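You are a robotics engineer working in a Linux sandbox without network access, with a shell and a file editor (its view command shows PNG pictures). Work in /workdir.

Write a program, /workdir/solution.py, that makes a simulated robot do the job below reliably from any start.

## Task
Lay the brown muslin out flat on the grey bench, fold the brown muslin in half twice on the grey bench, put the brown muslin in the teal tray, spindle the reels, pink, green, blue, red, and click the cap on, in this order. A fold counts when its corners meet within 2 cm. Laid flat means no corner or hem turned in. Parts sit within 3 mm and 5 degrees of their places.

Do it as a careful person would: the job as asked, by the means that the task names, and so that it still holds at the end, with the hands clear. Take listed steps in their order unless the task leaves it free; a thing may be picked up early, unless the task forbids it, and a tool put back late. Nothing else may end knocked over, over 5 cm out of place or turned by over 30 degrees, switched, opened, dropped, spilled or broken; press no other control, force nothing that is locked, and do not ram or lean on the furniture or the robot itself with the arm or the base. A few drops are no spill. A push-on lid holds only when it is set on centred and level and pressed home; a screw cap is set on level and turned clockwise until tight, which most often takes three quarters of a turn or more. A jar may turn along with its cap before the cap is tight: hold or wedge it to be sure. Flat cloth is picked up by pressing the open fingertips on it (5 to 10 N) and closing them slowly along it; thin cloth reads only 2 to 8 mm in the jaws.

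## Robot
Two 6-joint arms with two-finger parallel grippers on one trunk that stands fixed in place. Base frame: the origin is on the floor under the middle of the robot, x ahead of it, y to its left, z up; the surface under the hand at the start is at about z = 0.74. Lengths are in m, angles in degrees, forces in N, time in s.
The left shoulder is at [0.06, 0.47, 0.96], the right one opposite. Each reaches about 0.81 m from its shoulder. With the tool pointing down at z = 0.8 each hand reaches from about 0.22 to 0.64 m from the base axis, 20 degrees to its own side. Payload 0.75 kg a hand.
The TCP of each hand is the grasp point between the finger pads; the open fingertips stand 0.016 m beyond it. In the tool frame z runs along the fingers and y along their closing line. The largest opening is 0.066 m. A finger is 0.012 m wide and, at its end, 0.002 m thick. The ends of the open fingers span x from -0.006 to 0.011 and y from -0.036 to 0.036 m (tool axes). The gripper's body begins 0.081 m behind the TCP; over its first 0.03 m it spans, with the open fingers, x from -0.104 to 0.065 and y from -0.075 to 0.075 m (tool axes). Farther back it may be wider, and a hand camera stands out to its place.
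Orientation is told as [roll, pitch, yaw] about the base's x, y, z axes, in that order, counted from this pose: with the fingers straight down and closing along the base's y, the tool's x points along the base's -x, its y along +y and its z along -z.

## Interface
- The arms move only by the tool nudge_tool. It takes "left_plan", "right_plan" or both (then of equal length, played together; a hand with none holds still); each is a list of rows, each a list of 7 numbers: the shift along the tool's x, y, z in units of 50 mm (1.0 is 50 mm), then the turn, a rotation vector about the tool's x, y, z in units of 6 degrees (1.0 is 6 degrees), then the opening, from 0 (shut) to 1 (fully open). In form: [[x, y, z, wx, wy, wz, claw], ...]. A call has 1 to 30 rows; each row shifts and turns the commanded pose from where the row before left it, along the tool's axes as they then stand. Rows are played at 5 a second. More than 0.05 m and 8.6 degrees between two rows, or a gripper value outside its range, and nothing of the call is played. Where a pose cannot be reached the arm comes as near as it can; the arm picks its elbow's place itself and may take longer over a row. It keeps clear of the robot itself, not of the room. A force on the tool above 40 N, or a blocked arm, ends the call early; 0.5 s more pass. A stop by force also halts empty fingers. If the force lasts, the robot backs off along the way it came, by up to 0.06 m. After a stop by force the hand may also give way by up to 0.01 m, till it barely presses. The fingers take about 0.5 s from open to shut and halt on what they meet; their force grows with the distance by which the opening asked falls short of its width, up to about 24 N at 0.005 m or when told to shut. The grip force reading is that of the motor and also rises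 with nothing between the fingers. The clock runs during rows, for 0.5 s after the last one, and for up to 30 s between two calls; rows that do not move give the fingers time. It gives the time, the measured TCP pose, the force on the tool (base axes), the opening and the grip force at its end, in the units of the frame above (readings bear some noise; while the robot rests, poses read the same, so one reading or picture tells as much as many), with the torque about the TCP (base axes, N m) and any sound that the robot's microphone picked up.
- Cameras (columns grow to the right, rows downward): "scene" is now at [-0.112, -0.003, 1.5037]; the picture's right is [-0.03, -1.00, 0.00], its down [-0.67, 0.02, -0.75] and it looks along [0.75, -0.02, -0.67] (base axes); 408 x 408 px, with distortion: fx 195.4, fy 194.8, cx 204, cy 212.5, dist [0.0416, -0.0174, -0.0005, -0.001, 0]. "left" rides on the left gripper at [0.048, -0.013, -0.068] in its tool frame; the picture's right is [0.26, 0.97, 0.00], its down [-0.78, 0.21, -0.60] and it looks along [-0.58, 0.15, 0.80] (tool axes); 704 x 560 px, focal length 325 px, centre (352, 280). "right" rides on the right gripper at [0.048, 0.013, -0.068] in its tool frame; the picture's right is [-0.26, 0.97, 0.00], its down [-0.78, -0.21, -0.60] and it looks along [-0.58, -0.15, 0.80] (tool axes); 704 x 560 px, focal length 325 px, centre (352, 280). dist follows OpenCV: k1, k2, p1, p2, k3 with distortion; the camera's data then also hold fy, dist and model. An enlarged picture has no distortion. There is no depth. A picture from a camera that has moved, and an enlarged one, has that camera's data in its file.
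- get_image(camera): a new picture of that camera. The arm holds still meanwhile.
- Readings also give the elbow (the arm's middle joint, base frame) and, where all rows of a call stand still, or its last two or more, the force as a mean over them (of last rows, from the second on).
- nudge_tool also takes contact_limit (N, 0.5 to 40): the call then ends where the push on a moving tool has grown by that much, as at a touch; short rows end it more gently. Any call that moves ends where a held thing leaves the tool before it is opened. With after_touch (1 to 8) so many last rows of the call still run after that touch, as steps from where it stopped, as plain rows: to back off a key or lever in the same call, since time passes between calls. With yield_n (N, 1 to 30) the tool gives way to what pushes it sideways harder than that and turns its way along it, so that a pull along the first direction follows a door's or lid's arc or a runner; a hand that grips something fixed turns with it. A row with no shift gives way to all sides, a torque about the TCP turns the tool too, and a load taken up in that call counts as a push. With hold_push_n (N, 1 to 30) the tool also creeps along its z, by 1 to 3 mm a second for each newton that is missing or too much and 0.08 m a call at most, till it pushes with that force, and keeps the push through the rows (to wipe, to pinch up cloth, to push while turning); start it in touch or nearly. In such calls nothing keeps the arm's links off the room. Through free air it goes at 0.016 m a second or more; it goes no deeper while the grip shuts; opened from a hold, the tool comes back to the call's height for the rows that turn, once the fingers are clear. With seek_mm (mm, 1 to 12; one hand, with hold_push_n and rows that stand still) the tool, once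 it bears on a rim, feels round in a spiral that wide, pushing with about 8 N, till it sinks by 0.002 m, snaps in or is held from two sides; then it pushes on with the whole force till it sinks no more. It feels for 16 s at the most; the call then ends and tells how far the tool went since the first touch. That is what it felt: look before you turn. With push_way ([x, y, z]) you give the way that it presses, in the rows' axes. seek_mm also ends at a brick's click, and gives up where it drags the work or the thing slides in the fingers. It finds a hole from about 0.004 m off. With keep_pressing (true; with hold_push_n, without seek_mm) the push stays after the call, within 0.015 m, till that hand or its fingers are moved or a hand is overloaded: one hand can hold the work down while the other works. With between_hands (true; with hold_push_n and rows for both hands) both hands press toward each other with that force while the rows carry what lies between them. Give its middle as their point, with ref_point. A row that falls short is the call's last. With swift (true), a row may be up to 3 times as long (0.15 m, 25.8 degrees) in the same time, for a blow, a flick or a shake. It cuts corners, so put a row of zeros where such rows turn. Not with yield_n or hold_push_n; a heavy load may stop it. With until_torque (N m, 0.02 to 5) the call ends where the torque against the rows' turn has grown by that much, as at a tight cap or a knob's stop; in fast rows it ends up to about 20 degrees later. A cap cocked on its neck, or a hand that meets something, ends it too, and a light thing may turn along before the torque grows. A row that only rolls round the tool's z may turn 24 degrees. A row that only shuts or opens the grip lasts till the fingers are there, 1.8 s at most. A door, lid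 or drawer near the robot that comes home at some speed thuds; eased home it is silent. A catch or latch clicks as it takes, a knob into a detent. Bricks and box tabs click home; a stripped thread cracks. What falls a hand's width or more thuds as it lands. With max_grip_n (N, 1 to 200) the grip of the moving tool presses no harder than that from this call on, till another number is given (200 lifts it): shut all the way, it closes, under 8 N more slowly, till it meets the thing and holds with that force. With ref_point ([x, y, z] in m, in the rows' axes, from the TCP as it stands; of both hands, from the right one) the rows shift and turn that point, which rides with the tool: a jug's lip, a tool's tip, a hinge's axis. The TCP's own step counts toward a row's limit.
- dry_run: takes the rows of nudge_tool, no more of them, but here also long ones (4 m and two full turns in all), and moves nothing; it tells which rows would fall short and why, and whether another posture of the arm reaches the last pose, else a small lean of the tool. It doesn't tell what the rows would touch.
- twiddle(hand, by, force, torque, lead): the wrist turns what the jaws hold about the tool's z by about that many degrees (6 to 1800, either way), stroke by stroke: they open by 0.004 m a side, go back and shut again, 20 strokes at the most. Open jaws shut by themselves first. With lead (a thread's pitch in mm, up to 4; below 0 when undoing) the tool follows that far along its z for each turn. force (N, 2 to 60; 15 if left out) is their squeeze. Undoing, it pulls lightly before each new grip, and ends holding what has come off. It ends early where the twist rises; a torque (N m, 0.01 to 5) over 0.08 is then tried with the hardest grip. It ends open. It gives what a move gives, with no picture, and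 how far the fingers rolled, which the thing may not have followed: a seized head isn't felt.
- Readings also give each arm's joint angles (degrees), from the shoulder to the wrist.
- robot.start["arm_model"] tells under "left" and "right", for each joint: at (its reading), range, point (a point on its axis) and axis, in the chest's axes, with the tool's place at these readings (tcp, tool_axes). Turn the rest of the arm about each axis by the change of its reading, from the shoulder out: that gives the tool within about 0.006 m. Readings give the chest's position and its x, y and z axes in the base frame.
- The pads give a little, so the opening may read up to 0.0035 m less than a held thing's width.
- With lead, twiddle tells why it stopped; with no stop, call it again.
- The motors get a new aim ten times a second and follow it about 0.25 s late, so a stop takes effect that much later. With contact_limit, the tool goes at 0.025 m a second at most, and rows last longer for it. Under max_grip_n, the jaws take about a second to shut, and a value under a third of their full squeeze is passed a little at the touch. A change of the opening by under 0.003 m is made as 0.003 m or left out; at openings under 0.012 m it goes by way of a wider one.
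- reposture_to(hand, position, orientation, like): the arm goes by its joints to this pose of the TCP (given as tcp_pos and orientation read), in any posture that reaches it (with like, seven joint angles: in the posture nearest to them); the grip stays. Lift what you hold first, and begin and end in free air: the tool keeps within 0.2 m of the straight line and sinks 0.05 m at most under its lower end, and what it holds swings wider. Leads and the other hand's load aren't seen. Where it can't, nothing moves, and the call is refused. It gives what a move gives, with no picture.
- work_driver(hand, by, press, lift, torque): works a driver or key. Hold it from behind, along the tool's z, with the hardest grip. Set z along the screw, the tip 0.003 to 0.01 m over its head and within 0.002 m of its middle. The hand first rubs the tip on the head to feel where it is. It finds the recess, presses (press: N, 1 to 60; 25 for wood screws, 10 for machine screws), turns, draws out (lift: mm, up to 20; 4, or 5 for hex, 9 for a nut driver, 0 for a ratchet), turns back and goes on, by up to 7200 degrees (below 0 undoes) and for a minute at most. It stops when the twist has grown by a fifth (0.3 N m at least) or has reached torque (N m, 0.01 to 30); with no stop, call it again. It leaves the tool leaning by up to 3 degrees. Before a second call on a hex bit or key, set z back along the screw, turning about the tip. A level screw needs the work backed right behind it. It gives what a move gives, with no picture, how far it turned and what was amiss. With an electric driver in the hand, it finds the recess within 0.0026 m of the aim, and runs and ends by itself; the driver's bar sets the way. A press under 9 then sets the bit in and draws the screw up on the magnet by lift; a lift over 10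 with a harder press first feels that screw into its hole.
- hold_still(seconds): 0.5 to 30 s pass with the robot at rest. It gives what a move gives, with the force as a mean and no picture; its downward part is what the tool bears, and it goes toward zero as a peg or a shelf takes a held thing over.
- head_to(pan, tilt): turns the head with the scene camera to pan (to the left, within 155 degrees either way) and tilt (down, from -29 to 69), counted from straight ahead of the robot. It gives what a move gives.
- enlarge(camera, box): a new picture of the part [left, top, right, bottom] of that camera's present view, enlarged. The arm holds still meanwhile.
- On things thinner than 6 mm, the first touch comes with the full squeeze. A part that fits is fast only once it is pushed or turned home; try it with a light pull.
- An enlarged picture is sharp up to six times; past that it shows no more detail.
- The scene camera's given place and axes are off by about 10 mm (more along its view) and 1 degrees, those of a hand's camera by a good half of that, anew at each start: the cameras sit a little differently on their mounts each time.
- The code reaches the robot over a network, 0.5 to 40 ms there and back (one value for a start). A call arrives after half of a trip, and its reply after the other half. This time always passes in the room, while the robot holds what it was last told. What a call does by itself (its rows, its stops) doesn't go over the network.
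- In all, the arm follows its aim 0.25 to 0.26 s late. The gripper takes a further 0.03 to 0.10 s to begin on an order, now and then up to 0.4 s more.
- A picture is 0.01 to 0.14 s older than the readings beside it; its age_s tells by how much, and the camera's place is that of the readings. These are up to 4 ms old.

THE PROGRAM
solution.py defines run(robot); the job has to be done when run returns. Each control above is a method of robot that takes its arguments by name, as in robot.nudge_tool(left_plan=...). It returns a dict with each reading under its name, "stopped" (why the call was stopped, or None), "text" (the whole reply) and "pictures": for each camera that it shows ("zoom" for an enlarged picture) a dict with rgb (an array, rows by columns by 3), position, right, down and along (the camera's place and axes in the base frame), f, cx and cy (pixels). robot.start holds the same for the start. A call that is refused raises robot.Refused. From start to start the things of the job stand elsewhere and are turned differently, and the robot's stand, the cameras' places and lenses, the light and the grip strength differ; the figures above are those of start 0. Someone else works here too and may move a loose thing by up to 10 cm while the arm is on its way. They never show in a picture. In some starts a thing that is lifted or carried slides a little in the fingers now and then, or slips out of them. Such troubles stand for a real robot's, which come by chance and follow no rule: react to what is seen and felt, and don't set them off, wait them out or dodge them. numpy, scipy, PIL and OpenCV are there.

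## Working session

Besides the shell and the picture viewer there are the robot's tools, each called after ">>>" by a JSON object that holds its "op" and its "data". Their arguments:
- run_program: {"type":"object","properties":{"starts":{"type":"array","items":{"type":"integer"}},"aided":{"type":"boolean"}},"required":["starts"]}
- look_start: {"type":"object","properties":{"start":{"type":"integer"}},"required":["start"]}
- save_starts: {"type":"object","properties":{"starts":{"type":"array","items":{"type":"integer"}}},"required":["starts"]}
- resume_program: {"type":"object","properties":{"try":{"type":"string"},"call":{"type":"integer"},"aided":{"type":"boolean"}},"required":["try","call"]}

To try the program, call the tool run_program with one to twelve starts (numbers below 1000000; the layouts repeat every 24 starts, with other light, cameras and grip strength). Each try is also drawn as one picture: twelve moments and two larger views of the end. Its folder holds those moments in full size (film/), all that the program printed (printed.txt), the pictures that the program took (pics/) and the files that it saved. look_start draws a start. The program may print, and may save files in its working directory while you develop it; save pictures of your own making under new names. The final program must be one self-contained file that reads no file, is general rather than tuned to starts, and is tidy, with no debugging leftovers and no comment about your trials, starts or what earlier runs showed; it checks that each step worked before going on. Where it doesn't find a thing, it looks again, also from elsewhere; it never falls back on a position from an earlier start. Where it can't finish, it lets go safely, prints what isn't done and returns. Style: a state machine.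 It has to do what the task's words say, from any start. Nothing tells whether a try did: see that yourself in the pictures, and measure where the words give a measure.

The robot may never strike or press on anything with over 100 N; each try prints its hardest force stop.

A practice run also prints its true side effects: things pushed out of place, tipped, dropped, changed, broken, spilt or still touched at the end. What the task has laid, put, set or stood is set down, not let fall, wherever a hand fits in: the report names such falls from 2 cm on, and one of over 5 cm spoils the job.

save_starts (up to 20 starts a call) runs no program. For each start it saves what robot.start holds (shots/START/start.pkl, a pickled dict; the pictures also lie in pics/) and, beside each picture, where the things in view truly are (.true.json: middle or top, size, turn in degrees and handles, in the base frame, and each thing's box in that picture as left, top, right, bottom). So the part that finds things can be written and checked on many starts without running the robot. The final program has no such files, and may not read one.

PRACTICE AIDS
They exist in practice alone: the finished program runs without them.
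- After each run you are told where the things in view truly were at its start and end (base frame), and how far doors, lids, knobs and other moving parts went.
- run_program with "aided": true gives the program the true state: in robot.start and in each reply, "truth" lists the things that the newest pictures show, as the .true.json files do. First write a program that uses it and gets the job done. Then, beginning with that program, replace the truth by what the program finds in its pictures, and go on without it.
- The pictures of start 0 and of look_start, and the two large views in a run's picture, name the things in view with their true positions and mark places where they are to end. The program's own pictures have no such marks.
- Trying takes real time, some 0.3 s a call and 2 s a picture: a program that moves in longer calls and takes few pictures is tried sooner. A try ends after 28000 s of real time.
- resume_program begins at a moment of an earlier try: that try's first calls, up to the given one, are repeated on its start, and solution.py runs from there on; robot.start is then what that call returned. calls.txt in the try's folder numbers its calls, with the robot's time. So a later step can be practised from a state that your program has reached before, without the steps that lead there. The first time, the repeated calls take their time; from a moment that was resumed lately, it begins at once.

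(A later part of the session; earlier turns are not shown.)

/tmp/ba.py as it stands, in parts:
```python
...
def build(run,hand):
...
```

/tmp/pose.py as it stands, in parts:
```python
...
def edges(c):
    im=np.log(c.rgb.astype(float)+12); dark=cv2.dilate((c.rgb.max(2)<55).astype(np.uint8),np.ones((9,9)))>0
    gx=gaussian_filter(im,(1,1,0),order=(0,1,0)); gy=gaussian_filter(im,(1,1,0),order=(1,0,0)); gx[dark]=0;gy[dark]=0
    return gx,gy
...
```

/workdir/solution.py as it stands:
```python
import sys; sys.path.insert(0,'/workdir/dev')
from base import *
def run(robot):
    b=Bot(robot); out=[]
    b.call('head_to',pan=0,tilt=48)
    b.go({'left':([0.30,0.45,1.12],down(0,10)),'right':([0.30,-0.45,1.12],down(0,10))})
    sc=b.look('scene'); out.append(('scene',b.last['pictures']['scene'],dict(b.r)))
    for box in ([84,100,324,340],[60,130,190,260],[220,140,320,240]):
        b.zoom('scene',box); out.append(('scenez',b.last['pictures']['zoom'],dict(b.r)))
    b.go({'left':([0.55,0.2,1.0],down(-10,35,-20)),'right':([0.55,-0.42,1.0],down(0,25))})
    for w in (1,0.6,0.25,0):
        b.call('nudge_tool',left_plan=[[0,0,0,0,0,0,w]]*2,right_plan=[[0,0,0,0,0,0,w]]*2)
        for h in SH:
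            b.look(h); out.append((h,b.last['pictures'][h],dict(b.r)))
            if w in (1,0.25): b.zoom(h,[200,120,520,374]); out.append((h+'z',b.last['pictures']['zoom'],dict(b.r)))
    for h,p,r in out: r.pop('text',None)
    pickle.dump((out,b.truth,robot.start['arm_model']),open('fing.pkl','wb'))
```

```bash
mkdir -p /workdir/src; cd /workdir; cat > src/a_geometry.py <<'E'
"""Lay the muslin flat, fold it twice, put it in the tray, spindle the four reels and click the cap on."""
import copy
import itertools

import cv2
import numpy as np
from scipy.optimize import least_squares
from scipy.spatial.transform import Rotation

cv2.setNumThreads(1)

# ---------------------------------------------------------------- the robot and the things of the job

HANDS = ("left", "right")
OTHER = {"left": "right", "right": "left"}
SIDE = {"left": 1.0, "right": -1.0}
UP = np.array([0.0, 0.0, 1.0])
FINGERS_DOWN = np.diag([-1.0, 1.0, -1.0])
FULL_OPENING = 0.066
FINGERTIP = np.array([0.0034, 0.0, 0.015])      # middle of the fingers' end, tool frame
FINGERTIP_HALF_WIDTH = 0.005
# Outline edges of the finger on the tool's +y side with the jaws shut: back, tip and inner edge.
FINGER_EDGES = np.array([[[0.00812, 0.00124, 0.0164], [0.01425, 0.01506, -0.0146]],
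                         [[0.00800, -0.00005, 0.0153], [-0.00160, -0.00032, 0.0147]],
                         [[-0.00104, -0.00026, 0.0164], [-0.01607, 0.00395, -0.0246]]])

BENCH_Z = 0.74
BOARD_SIZE = np.array([0.30, 0.19])
BOARD_Z = BENCH_Z + 0.009
TRAY_SIZE, TRAY_HEIGHT, TRAY_FLOOR = 0.25, 0.03, 0.005
REEL_RADIUS = {"pink": 0.028, "green": 0.026, "blue": 0.024, "red": 0.022}   # in spindling order
REEL_HEIGHT = 0.022
CAP_RADIUS, CAP_HEIGHT = 0.011, 0.017
SPINDLE_HEIGHT, SPINDLE_FOOT_RADIUS = 0.112, 0.042
CLOTH_SIDE = 0.335


class Trouble(Exception):
    """A step did not work; the state machine decides how to go on."""


# ---------------------------------------------------------------- geometry

def norm(v):
    return float(np.linalg.norm(v))


def unit(v):
    v = np.asarray(v, float)
    return v / np.maximum(np.linalg.norm(v, axis=-1, keepdims=True), 1e-12)


def perp(v):
    """A plane vector turned a quarter turn anticlockwise."""
    v = np.asarray(v, float)
    return np.stack([-v[..., 1], v[..., 0]], -1)


def heading(v):
    return float(np.degrees(np.arctan2(v[1], v[0])))


def toward(degrees):
    return np.array([np.cos(np.radians(degrees)), np.sin(np.radians(degrees))])


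def wrap(degrees, period=360.0):
    return (degrees + period / 2) % period - period / 2


def at_height(xy, z):
    xy = np.asarray(xy, float)[..., :2]
    return np.concatenate([xy, np.broadcast_to(z, xy.shape[:-1])[..., None]], -1)


def turn(rotvec):
    return Rotation.from_rotvec(rotvec).as_matrix()


def rotvec_of(matrix):
    return Rotation.from_matrix(matrix).as_rotvec()


def angle_between(a, b):
    return float(np.degrees(np.arccos(np.clip(unit(a) @ unit(b), -1, 1))))


def turn_onto(a, b):
    """The shortest rotation that takes direction a to direction b."""
    return turn(unit(np.cross(a, b)) * np.radians(angle_between(a, b)))


def pointing(yaw, lean=0.0, lean_to=None):
    """Fingers down and turned by yaw, then leaned so that they point toward the heading lean_to."""
    axis = at_height(-perp(toward(yaw if lean_to is None else lean_to)), 0.0)
    return turn(axis * np.radians(lean)) @ turn(UP * np.radians(yaw)) @ FINGERS_DOWN


def rectangle(centre, size, yaw):
    """The four corners, anticlockwise."""
    u = toward(yaw)
    half = np.array([[1, 1], [-1, 1], [-1, -1], [1, -1]]) * np.asarray(size) / 2
    return np.asarray(centre)[:2] + half @ np.array([u, perp(u)])


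class View:
    """A pinhole picture with the camera's place in the base frame."""

    def __init__(self, picture):
        self.rgb = picture["rgb"]
        self.place = np.array(picture["position"], float)
        u, _, vt = np.linalg.svd(np.array([picture["right"], picture["down"], picture["along"]], float).T)
        self.axes = u @ vt
        self.focal = np.array([picture["f"], picture.get("fy", picture["f"])], float)
        self.centre = np.array([picture["cx"], picture["cy"]], float) - 0.5
        self.size = np.array(self.rgb.shape[1::-1])

    def moved(self, place, axes):
        view = copy.copy(self)
        view.place, view.axes = place, axes
        return view

    def depth(self, points):
        return (np.asarray(points) - self.place) @ self.axes[:, 2]

    def project(self, points):
        local = (np.asarray(points, float) - self.place) @ self.axes
        return local[..., :2] / np.maximum(local[..., 2:], 1e-3) * self.focal + self.centre

    def sees(self, points, margin=2):
        uv = self.project(points)
        return (self.depth(points) > 0.02) & np.all((uv >= margin) & (uv <= self.size - 1 - margin), -1)

    def ray(self, uv):
        return unit(at_height((np.asarray(uv, float) - self.centre) / self.focal, 1.0) @ self.axes.T)

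    def on_plane(self, uv, point, normal):
        ray = self.ray(uv)
        return self.place + ray * ((np.asarray(point) - self.place) @ normal / (ray @ normal))[..., None]

    def on_level(self, uv, z):
        return self.on_plane(uv, UP * z, UP)


def triangulate(views, pixels):
    """The point nearest to the rays through the pixels, and its largest distance from them."""
    across = [np.eye(3) - np.outer(v.ray(uv), v.ray(uv)) for v, uv in zip(views, pixels)]
    point = np.linalg.solve(sum(across), sum(a @ v.place for a, v in zip(across, views)))
    return point, max(norm(a @ (point - v.place)) for a, v in zip(across, views))


class Arm:
    """Reach of one arm, and the difference between its read and its true pose.

    errors holds six joint offsets, the shift and tilt of the arm's base, and the shift and turn
    of the hand camera on its mount."""

    ERROR_SPREAD = np.r_[np.radians([1.2, 0.5, 0.5, 4.0, 2.0, 2.5]), [0.005] * 3, np.radians([0.3] * 2),
                         [0.007] * 3, np.radians([0.6] * 3)]

    def __init__(self, hand, start):
        model = start["arm_model"][hand]
        points = np.array(model["point"]) + start["chest position"]
        self.shoulder = points[1]
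        self.upper, self.fore = norm(points[3] - points[1]), norm(points[5] - points[3])
        self.hand = norm(np.array(model["tcp"]) + start["chest position"] - points[5])
        upper_lean = angle_between(points[3] - points[1], UP) * np.sign(
            (points[3] - points[1])[:2] @ (points[5] - points[1])[:2])
        self.upper_limit = upper_lean + model["range"][1][1] - model["at"][1]
        place, axes = read_pose(start, hand)
        camera = View(start["pictures"][hand])
        self.mount = axes.T @ (camera.place - place), axes.T @ camera.axes
        self.errors = np.zeros(len(self.ERROR_SPREAD))

    def joints(self, place, axes):
        """Points and axes of the six joints for a pose, and how far it stays inside the arm's limits (degrees)."""
        wrist = place - self.hand * axes[:, 2]
        span = wrist - self.shoulder
        out = at_height(unit(span[:2]), 0.0)
        length = np.clip(norm(span), 0.05, self.upper + self.fore - 1e-6)
        bend = np.arccos(np.clip((self.upper ** 2 + length ** 2 - self.fore ** 2) / (2 * self.upper * length), -1, 1))
        lean = np.arctan2(norm(span[:2]), span[2]) - bend
        elbow = self.shoulder + self.upper * (np.sin(lean) * out + np.cos(lean) * UP)
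        fore, pitch = unit(wrist - elbow), np.cross(UP, out)
        wrist_axis = unit(np.cross(fore, axes[:, 2]))
        wrist_bend = angle_between(fore, axes[:, 2])
        spare = min(np.degrees(bend) - 9, self.upper_limit - np.degrees(lean) - 2, wrist_bend - 10, 122 - wrist_bend,
                    100 - angle_between(pitch, wrist_axis), 168 - angle_between(wrist_axis, axes[:, 1]))
        return (np.array([self.shoulder, self.shoulder, elbow, wrist, wrist, wrist]),
                np.array([UP, pitch, pitch, fore, wrist_axis, axes[:, 2]]), spare)

    def error_motion(self, points, axes, errors):
        """Rotation and shift from read to true, for one or many postures."""
        rotation, shift = turn([errors[9], errors[10], 0.0]), errors[6:9]
        shift = shift + self.shoulder - rotation @ self.shoulder
        for k in range(6):
            joint, point = turn(axes[..., k, :] * errors[k]), points[..., k, :, None]
            shift = shift + (rotation @ (point - joint @ point))[..., 0]
            rotation = rotation @ joint
        return rotation, shift

    def true_pose(self, place, axes):
        rotation, shift = self.error_motion(*self.joints(place, axes)[:2], self.errors)
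        return rotation @ place + shift, rotation @ axes

    def pose_to_read(self, place, axes):
        read = place, axes
        for _ in range(3):
            rotation, shift = self.error_motion(*self.joints(*read)[:2], self.errors)
            read = rotation.T @ (place - shift), rotation.T @ axes
        return read

    def camera_mount(self, errors=None):
        errors = self.errors if errors is None else errors
        return self.mount[0] + errors[11:14], self.mount[1] @ turn(errors[14:17])

    def spare(self, place, axes):
        return self.joints(*self.pose_to_read(place, axes))[2]

    def heading_to(self, place):
        return heading(np.asarray(place)[:2] - self.shoulder[:2])

    def leaned_to_reach(self, place, axes, most=75):
        """These axes, leaned away from the shoulder just far enough for the arm to reach the place, or None."""
        pivot = at_height(-perp(toward(self.heading_to(place))), 0.0)
        for lean in range(0, most + 1, 3):
            leaned = turn(pivot * np.radians(lean)) @ axes
            if self.joints(place, leaned)[2] > -6 and self.spare(place, leaned) > 0:
                return leaned
        return None


def read_pose(reading, hand):
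    axes = Rotation.from_euler("xyz", reading[hand + "_orientation"], degrees=True).as_matrix() @ FINGERS_DOWN
    return np.array(reading[hand + "_tcp_pos"], float), axes
E
cat > src/b_rig.py <<'E'


# ---------------------------------------------------------------- moving and looking

class Rig:
    """The robot, spoken to in true base-frame poses."""

    def __init__(self, robot):
        self.robot = robot
        self.reading = dict(robot.start)
        self.arms = {h: Arm(h, robot.start) for h in HANDS}
        self.aim = {h: read_pose(self.reading, h) for h in HANDS}
        self.jaws = {h: self.opening(h) for h in HANDS}
        self.scene_error = np.zeros(6)
        self.scene = None

    def call(self, control, **arguments):
        reply = getattr(self.robot, control)(**arguments)
        self.reading.update(reply)
        return reply

    def pose(self, hand):
        return self.arms[hand].true_pose(*read_pose(self.reading, hand))

    def tip(self, hand):
        place, axes = self.pose(hand)
        return place + axes @ FINGERTIP

    def opening(self, hand):
        return self.reading[hand + "_opening"]

    def force(self, hand):
        return np.array(self.reading[hand + "_contact_force"], float)

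    def aimed_pose(self, hand):
        return self.arms[hand].true_pose(*self.aim[hand])

    def play(self, paths, pressing=False, **options):
        """Play equally long lists of (place, axes, opening); tells why the motion was stopped, if it was.

        Rows count from where the hand is, so that sag and friction are made up for. While it is
        pressing they count from where it was last sent."""
        plans = {}
        for hand, path in paths.items():
            place, axes = self.aim[hand]
            plans[hand] = []
            for goal_place, goal_axes, opening in path:
                next_place, next_axes = self.arms[hand].pose_to_read(goal_place, goal_axes)
                row = [*(axes.T @ (next_place - place) / 0.05), *(np.degrees(rotvec_of(axes.T @ next_axes)) / 6),
                       min(max(opening / FULL_OPENING, 0.0), 1.0)]
                plans[hand].append([float(x) for x in row])
                place, axes = next_place, next_axes
            self.aim[hand], self.jaws[hand] = (place, axes), path[-1][2]
        stopped = None
        for first in range(0, len(next(iter(plans.values()))), 30):
            rows = {hand + "_plan": plan[first:first + 30] for hand, plan in plans.items()}
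            stopped = self.call("nudge_tool", **rows, **options)["stopped"]
            if stopped:
                break
        if stopped or not pressing:
            for hand in paths:
                self.aim[hand] = read_pose(self.reading, hand)
        return stopped

    def follow(self, routes, step=0.035, opening=None, **options):
        """Move each hand through its list of (place, axes) waypoints, the hands in step with each other."""
        routes = {h: [self.aimed_pose(h)] + list(route) for h, route in routes.items()}
        legs = [max(max(norm(r[i + 1][0] - r[i][0]) / step, norm(rotvec_of(r[i][1].T @ r[i + 1][1])) / 0.1, 0.05)
                    for r in routes.values()) for i in range(len(next(iter(routes.values()))) - 1)]
        count = int(np.ceil(sum(legs)))
        pace = np.r_[0.5, np.ones(count - 1), 0.5] if count > 1 else np.ones(1)
        progress = np.interp(np.cumsum(pace) / pace.sum() * sum(legs), np.r_[0, np.cumsum(legs)], range(len(legs) + 1))
        paths = {}
        for hand, route in routes.items():
            width = (opening or {}).get(hand, self.jaws[hand])
            paths[hand] = []
            for t in progress:
                i = min(int(t), len(legs) - 1)
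                (p0, a0), (p1, a1) = route[i], route[i + 1]
                place, axes = p0 + (t - i) * (p1 - p0), a0 @ turn((t - i) * rotvec_of(a0.T @ a1))
                paths[hand].append((place, axes, width))
        return self.play(paths, **options)

    def move(self, goals, within=None, **options):
        """Move each hand straight to its (place, axes), and correct what is left until it is within that distance."""
        stopped = self.follow({h: [goal] for h, goal in goals.items()}, **options)
        for _ in range(4 if within else 0):
            off = {h: [goal] for h, goal in goals.items() if norm(self.pose(h)[0] - goal[0]) > within}
            if stopped or not off:
                break
            stopped = self.follow(off)
        return stopped

    def set_jaws(self, openings, rows=1, **options):
        """Open or shut the jaws in so many rows without moving the hands."""
        plans = {h + "_plan": [[0.0] * 6 + [float(np.clip(w / FULL_OPENING, 0, 1))]
                               for w in np.linspace(self.jaws[h], width, rows + 1)[1:]] for h, width in openings.items()}
        self.jaws.update(openings)
        return self.call("nudge_tool", **plans, **options)["stopped"]

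    def placed(self, camera, picture):
        """The picture as a View from where its camera truly is."""
        view = View(picture)
        if camera == "scene":
            return view.moved(view.place + self.scene_error[:3], turn(self.scene_error[3:]) @ view.axes)
        place, axes = self.pose(camera)
        offset, mount = self.arms[camera].camera_mount()
        return view.moved(place + axes @ offset, axes @ mount)

    def look(self, hand):
        return self.placed(hand, self.call("get_image", camera=hand)["pictures"][hand])

    def enlarge(self, camera, whole, points, margin=0.0):
        """An enlarged picture of the part of the whole view that holds the points."""
        uv = whole.project(points).reshape(-1, 2)
        pad = margin * whole.focal[0] / float(np.min(whole.depth(points)))
        half = np.clip(np.max((np.ptp(uv, axis=0) / 2 + pad) / whole.size), 1 / 12, 0.5) * whole.size
        middle = np.clip((uv.min(0) + uv.max(0)) / 2, half, whole.size - half)
        box = [float(x) for x in np.r_[middle - half, middle + half]]
        return self.placed(camera, self.call("enlarge", camera=camera, box=box)["pictures"]["zoom"])

    def scene_view(self, points, margin=0.0):
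        return self.enlarge("scene", self.scene, points, margin)
E
cat > src/c_vision.py <<'E'


# ---------------------------------------------------------------- seeing

# Hue range (degrees), saturation range and least brightness, relative to the grey of the bench.
COLOURS = {"pink": (-28, -1, 0.17, 0.45, 0.55), "red": (-4, 14, 0.46, 0.85, 0.3), "green": (72, 125, 0.15, 0.6, 0.3),
           "blue": (204, 232, 0.19, 0.6, 0.3), "teal": (165, 203, 0.13, 0.75, 0.15), "brown": (19, 42, 0.27, 0.85, 0.1),
           "board": (-60, 24, 0.035, 0.17, 0.5)}


def sample(image, uv):
    """Bilinear values of the image at the pixels."""
    uv = np.asarray(uv, np.float32)
    flat = uv.reshape(len(uv), -1, 2)
    values = cv2.remap(image, flat[..., 0], flat[..., 1], cv2.INTER_LINEAR, borderMode=cv2.BORDER_REPLICATE)
    return values.reshape(uv.shape[:-1] + image.shape[2:])


def bench_grey(view):
    """The colour that the grey bench has in this picture."""
    grid = np.stack(np.meshgrid(np.arange(0.3, 0.9, 0.01), np.arange(-0.6, 0.5, 0.01)), -1).reshape(-1, 2)
    points = at_height(grid, BENCH_Z)
    colours = sample(view.rgb, view.project(points[view.sees(points)])[:, None])[:, 0].astype(float)
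    low, high = np.percentile(colours.min(1), [55, 90])
    return np.median(colours[(colours.min(1) >= low) & (colours.min(1) <= high)], 0)


def hsv_of(rgb, grey):
    return cv2.cvtColor(cv2.GaussianBlur(rgb.astype(np.float32), (0, 0), 0.7) / np.float32(grey), cv2.COLOR_RGB2HSV)


def colour_mask(hsv, name):
    low, high, pale, rich, dark = COLOURS[name]
    return (((hsv[..., 0] - low) % 360 <= high - low) & (hsv[..., 1] >= pale) & (hsv[..., 1] <= rich)
            & (hsv[..., 2] >= dark)).astype(np.uint8)


def disc(radius):
    return cv2.getStructuringElement(cv2.MORPH_ELLIPSE, (2 * radius + 1,) * 2)


def opened(mask, radius):
    return cv2.morphologyEx(mask, cv2.MORPH_OPEN, disc(radius))


def closed(mask, radius):
    return cv2.morphologyEx(mask, cv2.MORPH_CLOSE, disc(radius))


def blobs(mask, least=1):
    """The connected parts of a mask as (mask, area, centre), largest first."""
    count, labels, stats, centres = cv2.connectedComponentsWithStats(mask)
    order = sorted(range(1, count), key=lambda k: -stats[k, cv2.CC_STAT_AREA])[:12]
    return [((labels == k).astype(np.uint8), stats[k, cv2.CC_STAT_AREA], centres[k])
            for k in order if stats[k, cv2.CC_STAT_AREA] >= least]


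def outline(mask):
    return max(cv2.findContours(mask, cv2.RETR_EXTERNAL, cv2.CHAIN_APPROX_NONE)[0], key=len)[:, 0]


def filled(mask, contour):
    return cv2.fillPoly(np.zeros_like(mask), [np.round(contour).astype(np.int32)], 1)


def find_edges(view, points, tangents, reach, hidden=None):
    """Look across the projected model edges for the nearest strong step in colour.

    Gives the pixels found, the unit normals there, and which of the points found one."""
    uv = view.project(points)
    along = unit(view.project(points + 0.001 * tangents) - uv)
    normal = perp(along)
    steps = np.arange(-reach - 1, reach + 1.01, 0.5)
    line = uv[:, None] + steps[None, :, None] * normal[:, None]
    profile = np.log(sum(sample(view.rgb, line + k * along[:, None]).astype(np.float32) for k in range(-2, 3)) / 5 + 15)
    profile = (profile[:, :-2] + 2 * profile[:, 1:-1] + profile[:, 2:]) / 4
    strength = np.linalg.norm(profile[:, 2:] - profile[:, :-2], axis=-1)
    steps = steps[2:-2]
    peaks = np.zeros_like(strength, bool)
    peaks[:, 1:-1] = (strength[:, 1:-1] >= strength[:, :-2]) & (strength[:, 1:-1] > strength[:, 2:])
    best = np.clip(np.argmax(peaks * np.sqrt(strength) * np.exp(-0.7 * (steps / reach) ** 2), 1), 1, len(steps) - 2)
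    before, peak, after = (strength[np.arange(len(uv)), best + k] for k in (-1, 0, 1))
    shift = steps[best] + 0.5 * np.clip((before - after) / np.minimum(2 * (before - 2 * peak + after), -1e-9), -1, 1)
    found = view.sees(points, 4) & (peak > 0.035) & peaks.any(1)
    if hidden is not None:
        found &= sample(hidden, line).max(1) == 0
    return uv + shift[:, None] * normal, normal, found


def polygon_edges(corners, z, count, inset=0.012):
    """Points along the sides of a level polygon, and the sides' directions there."""
    points, tangents = [], []
    for a, b in zip(corners, np.roll(corners, -1, 0)):
        way = unit(b - a)
        points.append(np.linspace(a + inset * way, b - inset * way, count))
        tangents.append(np.tile(way, (count, 1)))
    return at_height(np.concatenate(points), z), at_height(np.concatenate(tangents), 0.0)


def circle_edges(centre, normal, radius, count):
    angles = np.linspace(0, 2 * np.pi, count, endpoint=False)
    spokes = at_height(np.stack([np.cos(angles), np.sin(angles)], -1), 0.0) @ turn_onto(UP, normal).T
    return centre + radius * spokes, np.cross(normal, spokes)


class Chart:
    """A level grid laid over a part of the bench: columns run along x, rows along y."""

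    def __init__(self, low, high, cell):
        self.low, self.cell = np.asarray(low, float), cell
        self.shape = tuple(np.ceil((np.asarray(high) - self.low) / cell).astype(int)[::-1] + 1)

    def to_bench(self, cells):
        return self.low + np.asarray(cells, float) * self.cell

    def to_cells(self, xy):
        return (np.asarray(xy, float)[..., :2] - self.low) / self.cell

    def points(self, z):
        return at_height(self.to_bench(np.stack(np.meshgrid(*map(np.arange, self.shape[::-1])), -1)), z)

    def draw(self, view, image, z):
        """The image of that view as seen from straight above, true at the height z."""
        points = self.points(z)
        top = sample(image, view.project(points))
        top[~view.sees(points, 0)] = 0
        return top


def find_reel_hole(view, hsv, name, near=None, within=None):
    """The pixel of the hole in the top of the reel of that colour, or None."""
    for mask, area, centre in blobs(closed(opened(colour_mask(hsv, name), 1), 1), 30):
        spot = view.on_level(centre, BOARD_Z + REEL_HEIGHT) if near is None else near
        if view.ray(centre)[2] > -0.1 and near is None:
            continue
        radius = REEL_RADIUS[name] * view.focal[0] / view.depth(spot)
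        if not 0.3 < area / (np.pi * radius ** 2) < 2.6 or (near is None and not on_bench(spot)):
            continue
        if near is not None and norm(view.project(near) - centre) > within * radius / REEL_RADIUS[name]:
            continue
        body = cv2.erode(filled(mask, outline(mask)), disc(1))
        face = np.percentile(hsv[..., 2][mask > 0], 70)
        for hole, size, middle in blobs(body & (hsv[..., 2] < 0.55 * face), 3):
            ring = (cv2.dilate(hole, disc(max(3, int(radius / 5)))) > 0) & (cv2.dilate(hole, disc(2)) == 0)
            if 0.005 < size / (np.pi * radius ** 2) < 0.1 and np.mean(hsv[..., 2][ring] > 0.75 * face) > 0.9:
                rows, columns = np.nonzero(cv2.dilate(hole, disc(2)))
                weight = np.clip(0.85 - hsv[rows, columns, 2] / face, 0, 0.35)
                return np.array([columns @ weight, rows @ weight]) / weight.sum()
    return None


def on_bench(point):
    """Whether a point lies on the part of the bench where the things of the job can be."""
    return 0.18 < point[0] < 0.85 and -0.65 < point[1] < 0.65
E
cat > src/d_calibration.py <<'E'


# ---------------------------------------------------------------- finding the true poses of arms and cameras

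def finger_edges(opening, count):
    """Points on the outline of both fingers in the tool frame, and the outline's directions there."""
    points, tangents = [], []
    for side in (1, -1):
        for (a, b), (first, last) in zip(FINGER_EDGES, ((0.12, 0.7), (0.3, 0.7), (0.15, 1.0))):
            line = a + np.linspace(first, last, count)[:, None] * (b - a) + [0, opening / 2, 0]
            points.append(line * [1, side, 1])
            tangents.append(np.tile(unit(b - a) * [1, side, 1], (count, 1)))
    return np.concatenate(points), np.concatenate(tangents)


class Survey:
    """Fits the errors of both arms and all cameras to pictures of the reels, the board and the bench's edges."""

    def __init__(self, rig):
        self.rig = rig
        self.shots = []
        self.fingers = {}
        self.holes = {}
        self.board = None       # x, y, yaw
        self.bench = None       # front, right and left edge as distances from the origin, and yaw

    def add(self, camera, view):
        shot = {"camera": camera, "view": view, "hidden": None, "holes": {}}
        if camera != "scene":
            shot["pose"] = read_pose(self.rig.reading, camera)
            shot["joints"] = self.rig.arms[camera].joints(*shot["pose"])[:2]
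        hsv = hsv_of(view.rgb, bench_grey(view))
        for name in REEL_RADIUS:
            pixel = find_reel_hole(view, hsv, name, self.holes.get(name), 0.09)
            if pixel is not None:
                shot["holes"][name] = pixel
                self.holes.setdefault(name, view.on_level(pixel, BOARD_Z + REEL_HEIGHT))
        self.shots.append(shot)

    def measure_fingers(self, hand):
        """The fingers are what stays dark in all pictures of a hand; their outline shows how the camera sits."""
        arm, shots = self.rig.arms[hand], [s for s in self.shots if s["camera"] == hand]
        rgb = np.sort([s["view"].rgb for s in shots], 0)[-2]
        grey = rgb.mean(2)
        dark = opened((grey < 0.5 * np.percentile(grey, 75)).astype(np.uint8), 1)
        for shot in shots:
            shot["hidden"] = cv2.dilate(dark, disc(3))
        view = shots[0]["view"].moved(*arm.mount)
        view.rgb = rgb
        points, tangents = finger_edges(self.rig.opening(hand), 8)
        tips = []
        for side, (mask, _, _) in zip((-1, 1), sorted(blobs(dark)[:2], key=lambda blob: blob[2][0])):
            edge = outline(mask)
            tips.append(edge[np.argmin(edge @ [0.5 * side, 1.0])])
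        corners = (FINGER_EDGES[1, 0] + [0, self.rig.opening(hand) / 2, 0]) * [[1, -1, 1], [1, 1, 1]]
        spread = arm.ERROR_SPREAD[11:]

        def mounted(x):
            return view.moved(*arm.camera_mount(np.r_[np.zeros(11), x]))

        x = least_squares(lambda x: np.r_[(mounted(x).project(corners) - tips).ravel(), x / spread],
                          np.zeros(6), x_scale=spread).x
        for reach in (8, 4, 2):
            pixels, normals, found = find_edges(mounted(x), points, tangents, reach)
            x = least_squares(lambda x: np.r_[np.sum((mounted(x).project(points) - pixels) * normals, 1)[found] / 0.4,
                                              x / spread], x, x_scale=spread, loss="soft_l1").x
        arm.errors[11:] = x
        self.fingers[hand] = view, points[found], pixels[found], normals[found]

    def guess_board_and_bench(self, view):
        chart = Chart((0.15, -0.75), (0.95, 0.85), 0.004)
        hsv = chart.draw(view, hsv_of(view.rgb, bench_grey(view)), BOARD_Z)
        board = (colour_mask(hsv, "board") & (hsv[..., 2] < 0.9)).astype(np.float32)
        score = board - 1.5 * ((hsv[..., 2] > 0.88) & (hsv[..., 1] < 0.1))
        middle, best = np.mean([p[:2] for p in self.holes.values()], 0), (-np.inf, None)
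        near = np.linalg.norm(chart.points(0.0)[..., :2] - middle, axis=-1) < 0.2
        for yaw in np.arange(-90, 90, 3.0):
            inside, around = (cv2.fillPoly(np.zeros((111, 111), np.float32), [np.round(
                rectangle((55, 55), (BOARD_SIZE + grow) / chart.cell, yaw)).astype(np.int32)], 1) for grow in (0, 0.03))
            fit = np.where(near, cv2.filter2D(score.astype(np.float32), -1, 2 * inside - around), -np.inf)
            if fit.max() > best[0]:
                best = fit.max(), np.r_[chart.to_bench(np.unravel_index(fit.argmax(), fit.shape)[::-1]), yaw]
        self.board = best[1]

    def board_edges(self, board):
        return polygon_edges(rectangle(board[:2], BOARD_SIZE, board[2]), BOARD_Z, 16)

    @staticmethod
    def bench_edges(bench):
        ahead = toward(bench[2])
        front = bench[0] * ahead + np.linspace(-0.6, 0.6, 49)[:, None] * perp(ahead)
        right = bench[1] * perp(ahead) + np.linspace(0.33, 0.9, 16)[:, None] * ahead
        ways = np.r_[np.tile(perp(ahead), (len(front), 1)), np.tile(ahead, (len(right), 1))]
        return at_height(np.r_[front, right], BENCH_Z), at_height(ways, 0.0)

    def guess_bench(self):
        """The bench ends where its grey ends in the hands' pictures."""
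        chart = Chart((0.1, -0.95), (0.9, 0.6), 0.003)
        grey, seen = np.zeros(chart.shape), np.zeros(chart.shape)
        for shot in self.shots:
            if shot["camera"] != "scene":
                view = shot["view"]
                hsv = hsv_of(view.rgb, bench_grey(view))
                shows = chart.draw(view, 1 - shot["hidden"], BENCH_Z)
                grey += shows * chart.draw(view, ((hsv[..., 1] < 0.13) & (hsv[..., 2] > 0.6)).astype(np.uint8), BENCH_Z)
                seen += shows
        points = chart.points(0.0)[..., :2][seen > 0]
        vote = (grey / np.maximum(seen, 1) - 0.5)[seen > 0]

        def best_edge(way):
            order = np.argsort(-points @ way)
            total = np.cumsum(vote[order])
            return total.max(), points[order[total.argmax()]] @ way

        yaw = max(np.arange(-20, 20.1, 0.5), key=lambda yaw: best_edge(toward(yaw))[0])
        front = best_edge(toward(yaw))[1]
        points, vote = (a[points @ toward(yaw) > front] for a in (points, vote))
        self.bench = np.array([front, best_edge(perp(toward(yaw)))[1], yaw])

    def cameras(self, errors):
        """Places and axes of all shots' cameras, given the errors of the arms and of the scene camera."""
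        places, axes = np.zeros((len(self.shots), 3)), np.zeros((len(self.shots), 3, 3))
        for camera, (index, place, pose, points, ways) in self.groups.items():
            if camera == "scene":
                places[index], axes[index] = place + errors[camera][:3], turn(errors[camera][3:]) @ pose
                continue
            arm = self.rig.arms[camera]
            offset, mount = arm.camera_mount(errors[camera])
            rotation, shift = arm.error_motion(points, ways, errors[camera])
            places[index] = (rotation @ (place + pose @ offset)[..., None])[..., 0] + shift
            axes[index] = rotation @ pose @ mount
        return places, axes

    def group_shots(self):
        self.groups = {}
        for camera in HANDS + ("scene",):
            index = [i for i, s in enumerate(self.shots) if s["camera"] == camera]
            shots = [self.shots[i] for i in index]
            if camera == "scene":
                self.groups[camera] = (index, np.array([s["view"].place for s in shots]),
                                       np.array([s["view"].axes for s in shots]), None, None)
            else:
                self.groups[camera] = (index, *(np.array([s[key][k] for s in shots])
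                                                for key in ("pose", "joints") for k in (0, 1)))

    def landmarks(self, holes, board, bench, edges):
        return np.concatenate([holes, self.board_edges(board)[0], self.bench_edges(bench)[0]]) if edges else holes

    def adjust(self, reach):
        """One round of the fit; with a reach (pixels) the edges of board and bench count too."""
        names, rig = list(self.holes), self.rig
        index, mark, pixel, normal = [], [], [], []
        for i, shot in enumerate(self.shots):
            for (name, uv), way in itertools.product(shot["holes"].items(), np.eye(2)):
                index.append(i), mark.append(names.index(name)), pixel.append(uv), normal.append(1.5 * way)
            if reach:
                points, tangents = (np.concatenate(pair) for pair in
                                    zip(self.board_edges(self.board), self.bench_edges(self.bench)))
                uv, across, found = find_edges(shot["view"], points, tangents, reach, shot["hidden"])
                if shot["camera"] == "scene":
                    found &= np.abs(tangents[:, 0]) + (points[:, 2] > BENCH_Z) > 0.5
                index += [i] * found.sum()
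                mark += list(len(names) + np.nonzero(found)[0])
                pixel += list(uv[found])
                normal += list(across[found])
        index, mark, pixel, normal = map(np.array, (index, mark, pixel, normal))
        focal, centre = (np.array([getattr(s["view"], key) for s in self.shots])[index] for key in ("focal", "centre"))
        parts = [rig.arms["left"].errors, rig.arms["right"].errors, rig.scene_error,
                 np.ravel([self.holes[n] for n in names]), self.board, self.bench]
        cuts = np.cumsum([len(p) for p in parts])[:-1]
        start = np.concatenate(parts)
        spread = np.r_[Arm.ERROR_SPREAD, Arm.ERROR_SPREAD, [0.012] * 3, np.radians([1.2] * 3),
                       [0.1, 0.1, 0.003] * len(names), 0.1, 0.1, 20, 0.1, 0.1, 20]
        prior = np.where(np.arange(len(start)) < cuts[2], 0.0, start)
        prior[cuts[2] + 2:cuts[3]:3] = BOARD_Z + REEL_HEIGHT - 0.002
        scale = max(0.4, reach / 6) if reach else 2.0

        def residuals(x):
            left, right, scene, holes, board, bench = np.split(x, cuts)
            errors = {"left": left, "right": right, "scene": scene}
            places, axes = self.cameras(errors)
            marks = self.landmarks(holes.reshape(-1, 3), board, bench, reach)
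            local = np.einsum("ni,nij->nj", marks[mark] - places[index], axes[index])
            misses = [np.sum((local[:, :2] / local[:, 2:] * focal + centre - pixel) * normal, 1) / scale]
            for hand, (view, points, uv, across) in self.fingers.items():
                mounted = view.moved(*rig.arms[hand].camera_mount(errors[hand]))
                misses.append(np.sum((mounted.project(points) - uv) * across, 1) / 0.5)
            misses = np.concatenate(misses)
            return np.r_[np.sign(misses) * np.sqrt(np.log1p(misses ** 2)), (x - prior) / spread]

        fit = least_squares(residuals, start, x_scale=spread, max_nfev=8 if reach else 40)
        left, right, rig.scene_error, holes, self.board, self.bench = np.split(fit.x, cuts)
        rig.arms["left"].errors, rig.arms["right"].errors = left, right
        self.holes = dict(zip(names, holes.reshape(-1, 3)))
        close = np.abs(fit.fun[:len(index)]) < 1.2
        cameras = np.array([s["camera"] for s in self.shots])[index]
        return fit.x, {camera: (int(close[cameras == camera].sum()), float(close[cameras == camera].mean()))
                       for camera in set(cameras)}

    def solve(self):
        """Fit everything; tells for each camera how many measurements agree, and what share."""
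        for hand in HANDS:
            self.measure_fingers(hand)
        self.group_shots()
        self.board, self.bench = np.zeros(3), np.zeros(3)
        for reach in (0, 10, 6, 3, 2):
            _, agreement = self.adjust(reach)
            errors = {h: self.rig.arms[h].errors for h in HANDS} | {"scene": self.rig.scene_error}
            for shot, place, axes in zip(self.shots, *self.cameras(errors)):
                shot["view"] = shot["view"].moved(place, axes)
            if not reach:
                self.guess_board_and_bench(self.shots[0]["view"])
                self.guess_bench()
        return agreement
E
cat > src/z_test.py <<'E'
E
cat > build.py <<'E'
import glob,sys
parts=[f for f in sorted(glob.glob('/workdir/src/[a-y]_*.py'))]
code=''.join(open(f).read() for f in parts)
if len(sys.argv)>1:
    code+='\n\n'+open('/workdir/dev/debug.py').read()+'\n\n'+open(sys.argv[1]).read()
open('/workdir/solution.py','w').write(code)
open('/workdir/dev/lib.py','w').write(''.join(open(f).read() for f in parts))
E
rm src/z_test.py
cat > dev/debug.py <<'E'
import time, pickle, traceback, os
_LOG=[None]
def log(*a):
    if _LOG[0] is None: _LOG[0]=open('log.txt','a')
    print(*a,file=_LOG[0],flush=True)
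def f3(v,n=3): return np.round(np.asarray(v,float),n).tolist()
TRUTH={}
_call=Rig.call
def _logged(self,control,**k):
    r=_call(self,control,**k); self.ncall=getattr(self,'ncall',0)+1
    for t in r.get('truth') or []: TRUTH[t['name']]=t
    if r.get('stopped'): log('   STOP',self.ncall,r['stopped'][:150])
    return r
Rig.call=_logged
def st(rig,h): return f"[{rig.ncall} t{rig.reading['time_s']}] {h} tip{f3(rig.tip(h),4)} lean{angle_between(rig.pose(h)[1][:,2],-UP):.0f} F{f3(rig.force(h),1)} w{rig.opening(h)}"
E
cat > dev/t_cal.py <<'E'
PARK={h:(np.array([0.27,0.5*SIDE[h],1.1]),pointing(0,10)) for h in HANDS}
def survey(rig):
    rig.call('head_to',pan=0,tilt=48)
    rig.move(PARK,opening={h:FULL_OPENING for h in HANDS})
    rig.scene=View(rig.call('get_image',camera='scene')['pictures']['scene'])
    s=Survey(rig)
    s.add('scene',rig.scene_view(at_height([[0.25,-0.55],[0.25,0.3],[0.9,0]],BENCH_Z)))
    mid=np.mean(list(s.holes.values()),0)
    s.add('scene',rig.scene_view(mid+[0.04,0,0],0.2))
    plan={'right':[(-0.10,-0.06,0.25,10,12),(0.02,-0.08,0.22,55,8),(-0.03,0.0,0.17,-10,0),(-0.07,0.13,0.2,-50,5),(0.06,0.16,0.17,-70,5),(0.0,0.25,0.2,-75,5),(-0.1,0.05,0.3,0,20),(0.1,-0.02,0.2,100,0)],
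          'left':[(-0.05,0.48,0.25,-70,20),(0.12,0.42,0.18,-100,10),(-0.08,0.3,0.15,-55,15),(0.0,0.22,0.22,-80,10),(0.1,0.3,0.25,-110,10),(-0.1,0.17,0.18,-35,10),(-0.02,0.36,0.33,-60,25)]}
    for h in ('right','left'):
        for dx,dy,dz,yaw,lean in plan[h]:
            p=mid+[dx,dy,dz]; R=rig.arms[h].leaned_to_reach(p,pointing(yaw,lean))
            if R is None: log('unreachable',h,p); continue
            rig.move({h:(p,R)}); s.add(h,rig.look(h))
        rig.move({h:PARK[h]})
    return s
def run(robot):
    rig=Rig(robot); s=survey(rig)
    rig.robot=None; rig.reading.pop('pictures',None)
    import types
    pickle.dump(dict(start=robot.start,reading=rig.reading,shots=[dict(x,view=x['view'].__dict__) for x in s.shots],holes=s.holes,truth=TRUTH),open('survey.pkl','wb'))
E
python3 build.py dev/t_cal.py
```

```text
(no output)
```

>>> {"op": "run_program", "data": {"starts": [2,3,4,7,12,15], "aided": true}}

```text
start 2: the program ran to its end; ended at 52 s after 37 calls; force stops 0; side effects: none; picture: runs/008_start2/film.png
truly, at the start (base frame, m): brown muslin middle [0.5, 0.065, 0.762], its own corners [[0.459, 0.047, 0.741], [0.488, -0.045, 0.751], [0.482, 0.107, 0.779], [0.511, 0.212, 0.774]], 21% lying open; grey bench top [0.63, 0.085, 0.74], turned -90.0 degrees; tray top [0.396, 0.291, 0.745], turned -95.0 degrees; pink lace reel middle [0.44, -0.332, 0.757], turned -127.0 degrees; green lace reel middle [0.287, -0.113, 0.757], turned -53.0 degrees; blue lace reel middle [0.394, -0.2, 0.76], turned -176.0 degrees; red lace reel middle [0.303, -0.245, 0.76], turned 113.0 degrees; wooden end cap middle [0.625, -0.27, 0.751], turned -59.0 degrees; small project board middle [0.42, -0.22, 0.744], turned -90.0 degrees; reel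 spindle middle [0.51, -0.195, 0.805], turned -90.0 degrees; teal tray middle [0.396, 0.291, 0.755], turned -95.0 degrees
truly, at the end (base frame, m): brown muslin middle [0.5, 0.065, 0.762], its own corners [[0.459, 0.047, 0.741], [0.488, -0.045, 0.751], [0.482, 0.107, 0.779], [0.511, 0.212, 0.774]], 21% lying open; grey bench top [0.63, 0.085, 0.74], turned -90.0 degrees; tray top [0.396, 0.291, 0.745], turned -95.0 degrees; pink lace reel middle [0.44, -0.332, 0.757], turned -127.0 degrees; green lace reel middle [0.287, -0.113, 0.757], turned -53.0 degrees; blue lace reel middle [0.394, -0.2, 0.76], turned -176.0 degrees; red lace reel middle [0.303, -0.245, 0.76], turned 113.0 degrees; wooden end cap middle [0.625, -0.27, 0.751], turned -59.0 degrees; teal tray middle [0.396, 0.291, 0.755], turned -95.0 degrees

start 3: the program ran to its end; ended at 53 s after 37 calls; force stops 0; side effects: none; picture: runs/008_start3/film.png
truly, at the start (base frame, m): brown muslin middle [0.53, 0.102, 0.764], its own corners [[0.491, 0.093, 0.741], [0.502, 0.006, 0.745], [0.496, 0.15, 0.789], [0.52, 0.244, 0.746]], 19% lying open; tray top [0.429, 0.311, 0.745], turned -101.0 degrees; pink lace reel middle [0.403, -0.218, 0.76], turned -4.0 degrees; green lace reel middle [0.301, -0.189, 0.76], turned -166.0 degrees; blue lace reel middle [0.389, -0.111, 0.757], turned -77.0 degrees; red lace reel middle [0.415, -0.324, 0.757], turned 7.0 degrees; wooden end cap middle [0.52, -0.285, 0.757], turned -90.0 degrees; small project board middle [0.42, -0.22, 0.744], turned -90.0 degrees; reel spindle middle [0.51, -0.195, 0.805], turned -90.0 degrees; teal tray middle [0.429, 0.311, 0.755], turned -101.0 degrees
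truly, at the end (base frame, m): brown muslin middle [0.53, 0.102, 0.764], its own corners [[0.491, 0.093, 0.741], [0.502, 0.006, 0.745], [0.496, 0.15, 0.789], [0.52, 0.244, 0.746]], 19% lying open; grey bench top [0.63, 0.085, 0.74], turned -90.0 degrees; tray top [0.429, 0.311, 0.745], turned -101.0 degrees; pink lace reel middle [0.403, -0.218, 0.76], turned -4.0 degrees; green lace reel middle [0.301, -0.189, 0.76], turned -166.0 degrees; blue lace reel middle [0.389, -0.111, 0.757], turned -77.0 degrees; red lace reel middle [0.415, -0.324, 0.757], turned 7.0 degrees; wooden end cap middle [0.52, -0.285, 0.757], turned -90.0 degrees; teal tray middle [0.429, 0.311, 0.755], turned -101.0 degrees

start 4: the program ran to its end; ended at 52 s after 37 calls; force stops 0; side effects: none; picture: runs/008_start4/film.png
truly, at the start (base frame, m): brown muslin middle [0.516, -0.039, 0.762], its own corners [[0.48, -0.024, 0.741], [0.483, -0.151, 0.745], [0.507, 0.025, 0.781], [0.584, 0.088, 0.741]], 19% lying open; grey bench top [0.68, 0.035, 0.74], turned -90.0 degrees; tray top [0.472, 0.279, 0.745], turned -68.0 degrees; pink lace reel middle [0.507, -0.347, 0.76], turned 81.0 degrees; green lace reel middle [0.311, -0.229, 0.758], turned -123.0 degrees; blue lace reel middle [0.453, -0.206, 0.76], turned -100.0 degrees; red lace reel middle [0.422, -0.308, 0.76], turned -35.0 degrees; wooden end cap middle [0.588, -0.315, 0.757], turned -99.0 degrees; small project board middle [0.47, -0.27, 0.744], turned -90.0 degrees; reel spindle middle [0.56, -0.245, 0.805], turned -90.0 degrees; teal tray middle [0.472, 0.279, 0.755], turned -68.0 degrees
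truly, at the end (base frame, m): brown muslin middle [0.516, -0.039, 0.762], its own corners [[0.48, -0.024, 0.741], [0.483, -0.151, 0.745], [0.507, 0.025, 0.781], [0.584, 0.088, 0.741]], 19% lying open; grey bench top [0.68, 0.035, 0.74], turned -90.0 degrees; tray top [0.472, 0.279, 0.745], turned -68.0 degrees; pink lace reel middle [0.507, -0.347, 0.76], turned 81.0 degrees; green lace reel middle [0.311, -0.229, 0.758], turned -123.0 degrees; blue lace reel middle [0.453, -0.206, 0.76], turned -100.0 degrees; red lace reel middle [0.422, -0.308, 0.76], turned -35.0 degrees; wooden end cap middle [0.588, -0.315, 0.757], turned -99.0 degrees

start 7: the program ran to its end; ended at 52 s after 37 calls; force stops 0; side effects: none; picture: runs/008_start7/film.png
truly, at the start (base frame, m): brown muslin middle [0.558, -0.026, 0.764], its own corners [[0.521, -0.032, 0.741], [0.589, -0.116, 0.747], [0.533, 0.034, 0.784], [0.508, 0.091, 0.741]], 18% lying open; grey bench top [0.68, 0.035, 0.74], turned -90.0 degrees; tray top [0.477, 0.278, 0.745], turned -99.0 degrees; pink lace reel middle [0.453, -0.347, 0.76], turned 80.0 degrees; green lace reel middle [0.328, -0.155, 0.756], turned -33.0 degrees; blue lace reel middle [0.612, -0.324, 0.76], turned 91.0 degrees; red lace reel middle [0.31, -0.372, 0.757], turned 111.0 degrees; wooden end cap middle [0.449, -0.158, 0.748], turned -96.0 degrees; small project board middle [0.47, -0.27, 0.744], turned -90.0 degrees; reel spindle middle [0.56, -0.245, 0.805], turned -90.0 degrees; teal tray middle [0.477, 0.278, 0.755], turned -99.0 degrees
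truly, at the end (base frame, m): brown muslin middle [0.558, -0.026, 0.764], its own corners [[0.521, -0.032, 0.741], [0.589, -0.116, 0.747], [0.533, 0.034, 0.784], [0.508, 0.091, 0.741]], 18% lying open; grey bench top [0.68, 0.035, 0.74], turned -90.0 degrees; tray top [0.477, 0.278, 0.745], turned -99.0 degrees; pink lace reel middle [0.453, -0.347, 0.76], turned 80.0 degrees; green lace reel middle [0.328, -0.155, 0.756], turned -33.0 degrees; blue lace reel middle [0.612, -0.324, 0.76], turned 91.0 degrees; red lace reel middle [0.31, -0.372, 0.757], turned 111.0 degrees; wooden end cap middle [0.449, -0.158, 0.748], turned -96.0 degrees

start 12: the program ran to its end; ended at 52 s after 37 calls; force stops 0; side effects: none; picture: runs/008_start12/film.png
truly, at the start (base frame, m): brown muslin middle [0.494, 0.033, 0.765], its own corners [[0.455, 0.028, 0.743], [0.511, -0.055, 0.751], [0.499, 0.109, 0.772], [0.479, 0.162, 0.741]], 17% lying open; grey bench top [0.63, 0.085, 0.74], turned -90.0 degrees; tray top [0.469, 0.299, 0.745], turned -88.0 degrees; pink lace reel middle [0.295, -0.105, 0.756], turned 167.0 degrees; green lace reel middle [0.37, -0.334, 0.756], turned 179.0 degrees; blue lace reel middle [0.344, -0.193, 0.76], turned -66.0 degrees; red lace reel middle [0.32, -0.268, 0.76], turned -90.0 degrees; wooden end cap middle [0.37, -0.09, 0.749], turned -159.0 degrees; small project board middle [0.42, -0.22, 0.744], turned -90.0 degrees; reel spindle middle [0.51, -0.195, 0.805], turned -90.0 degrees; teal tray middle [0.469, 0.299, 0.755], turned -88.0 degrees
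truly, at the end (base frame, m): brown muslin middle [0.494, 0.033, 0.765], its own corners [[0.455, 0.028, 0.743], [0.511, -0.055, 0.751], [0.499, 0.109, 0.772], [0.479, 0.162, 0.741]], 17% lying open; grey bench top [0.63, 0.085, 0.74], turned -90.0 degrees; tray top [0.469, 0.299, 0.745], turned -88.0 degrees; pink lace reel middle [0.295, -0.105, 0.756], turned 167.0 degrees; green lace reel middle [0.37, -0.334, 0.756], turned 179.0 degrees; blue lace reel middle [0.344, -0.193, 0.76], turned -66.0 degrees; red lace reel middle [0.32, -0.268, 0.76], turned -90.0 degrees; wooden end cap middle [0.37, -0.09, 0.749], turned -159.0 degrees

start 15: the program ran to its end; ended at 52 s after 37 calls; force stops 0; side effects: none; picture: runs/008_start15/film.png
truly, at the start (base frame, m): brown muslin middle [0.536, -0.04, 0.762], its own corners [[0.503, -0.052, 0.741], [0.565, -0.133, 0.75], [0.508, 0.011, 0.783], [0.514, 0.094, 0.741]], 18% lying open; grey bench top [0.68, 0.035, 0.74], turned -90.0 degrees; tray top [0.493, 0.272, 0.745], turned -64.0 degrees; pink lace reel middle [0.366, -0.377, 0.757], turned 177.0 degrees; green lace reel middle [0.483, -0.353, 0.76], turned -48.0 degrees; blue lace reel middle [0.454, -0.238, 0.76], turned 93.0 degrees; red lace reel middle [0.308, -0.212, 0.757], turned 154.0 degrees; wooden end cap middle [0.496, -0.16, 0.748], turned 102.0 degrees; small project board middle [0.47, -0.27, 0.744], turned -90.0 degrees; reel spindle middle [0.56, -0.245, 0.805], turned -90.0 degrees; teal tray middle [0.493, 0.272, 0.755], turned -64.0 degrees
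truly, at the end (base frame, m): brown muslin middle [0.536, -0.04, 0.762], its own corners [[0.503, -0.052, 0.741], [0.565, -0.133, 0.75], [0.508, 0.011, 0.783], [0.514, 0.094, 0.741]], 18% lying open; grey bench top [0.68, 0.035, 0.74], turned -90.0 degrees; tray top [0.493, 0.272, 0.745], turned -64.0 degrees; pink lace reel middle [0.366, -0.377, 0.757], turned 177.0 degrees; green lace reel middle [0.483, -0.353, 0.76], turned -48.0 degrees; blue lace reel middle [0.454, -0.238, 0.76], turned 93.0 degrees; red lace reel middle [0.308, -0.212, 0.757], turned 154.0 degrees; wooden end cap middle [0.496, -0.16, 0.748], turned 102.0 degrees
```

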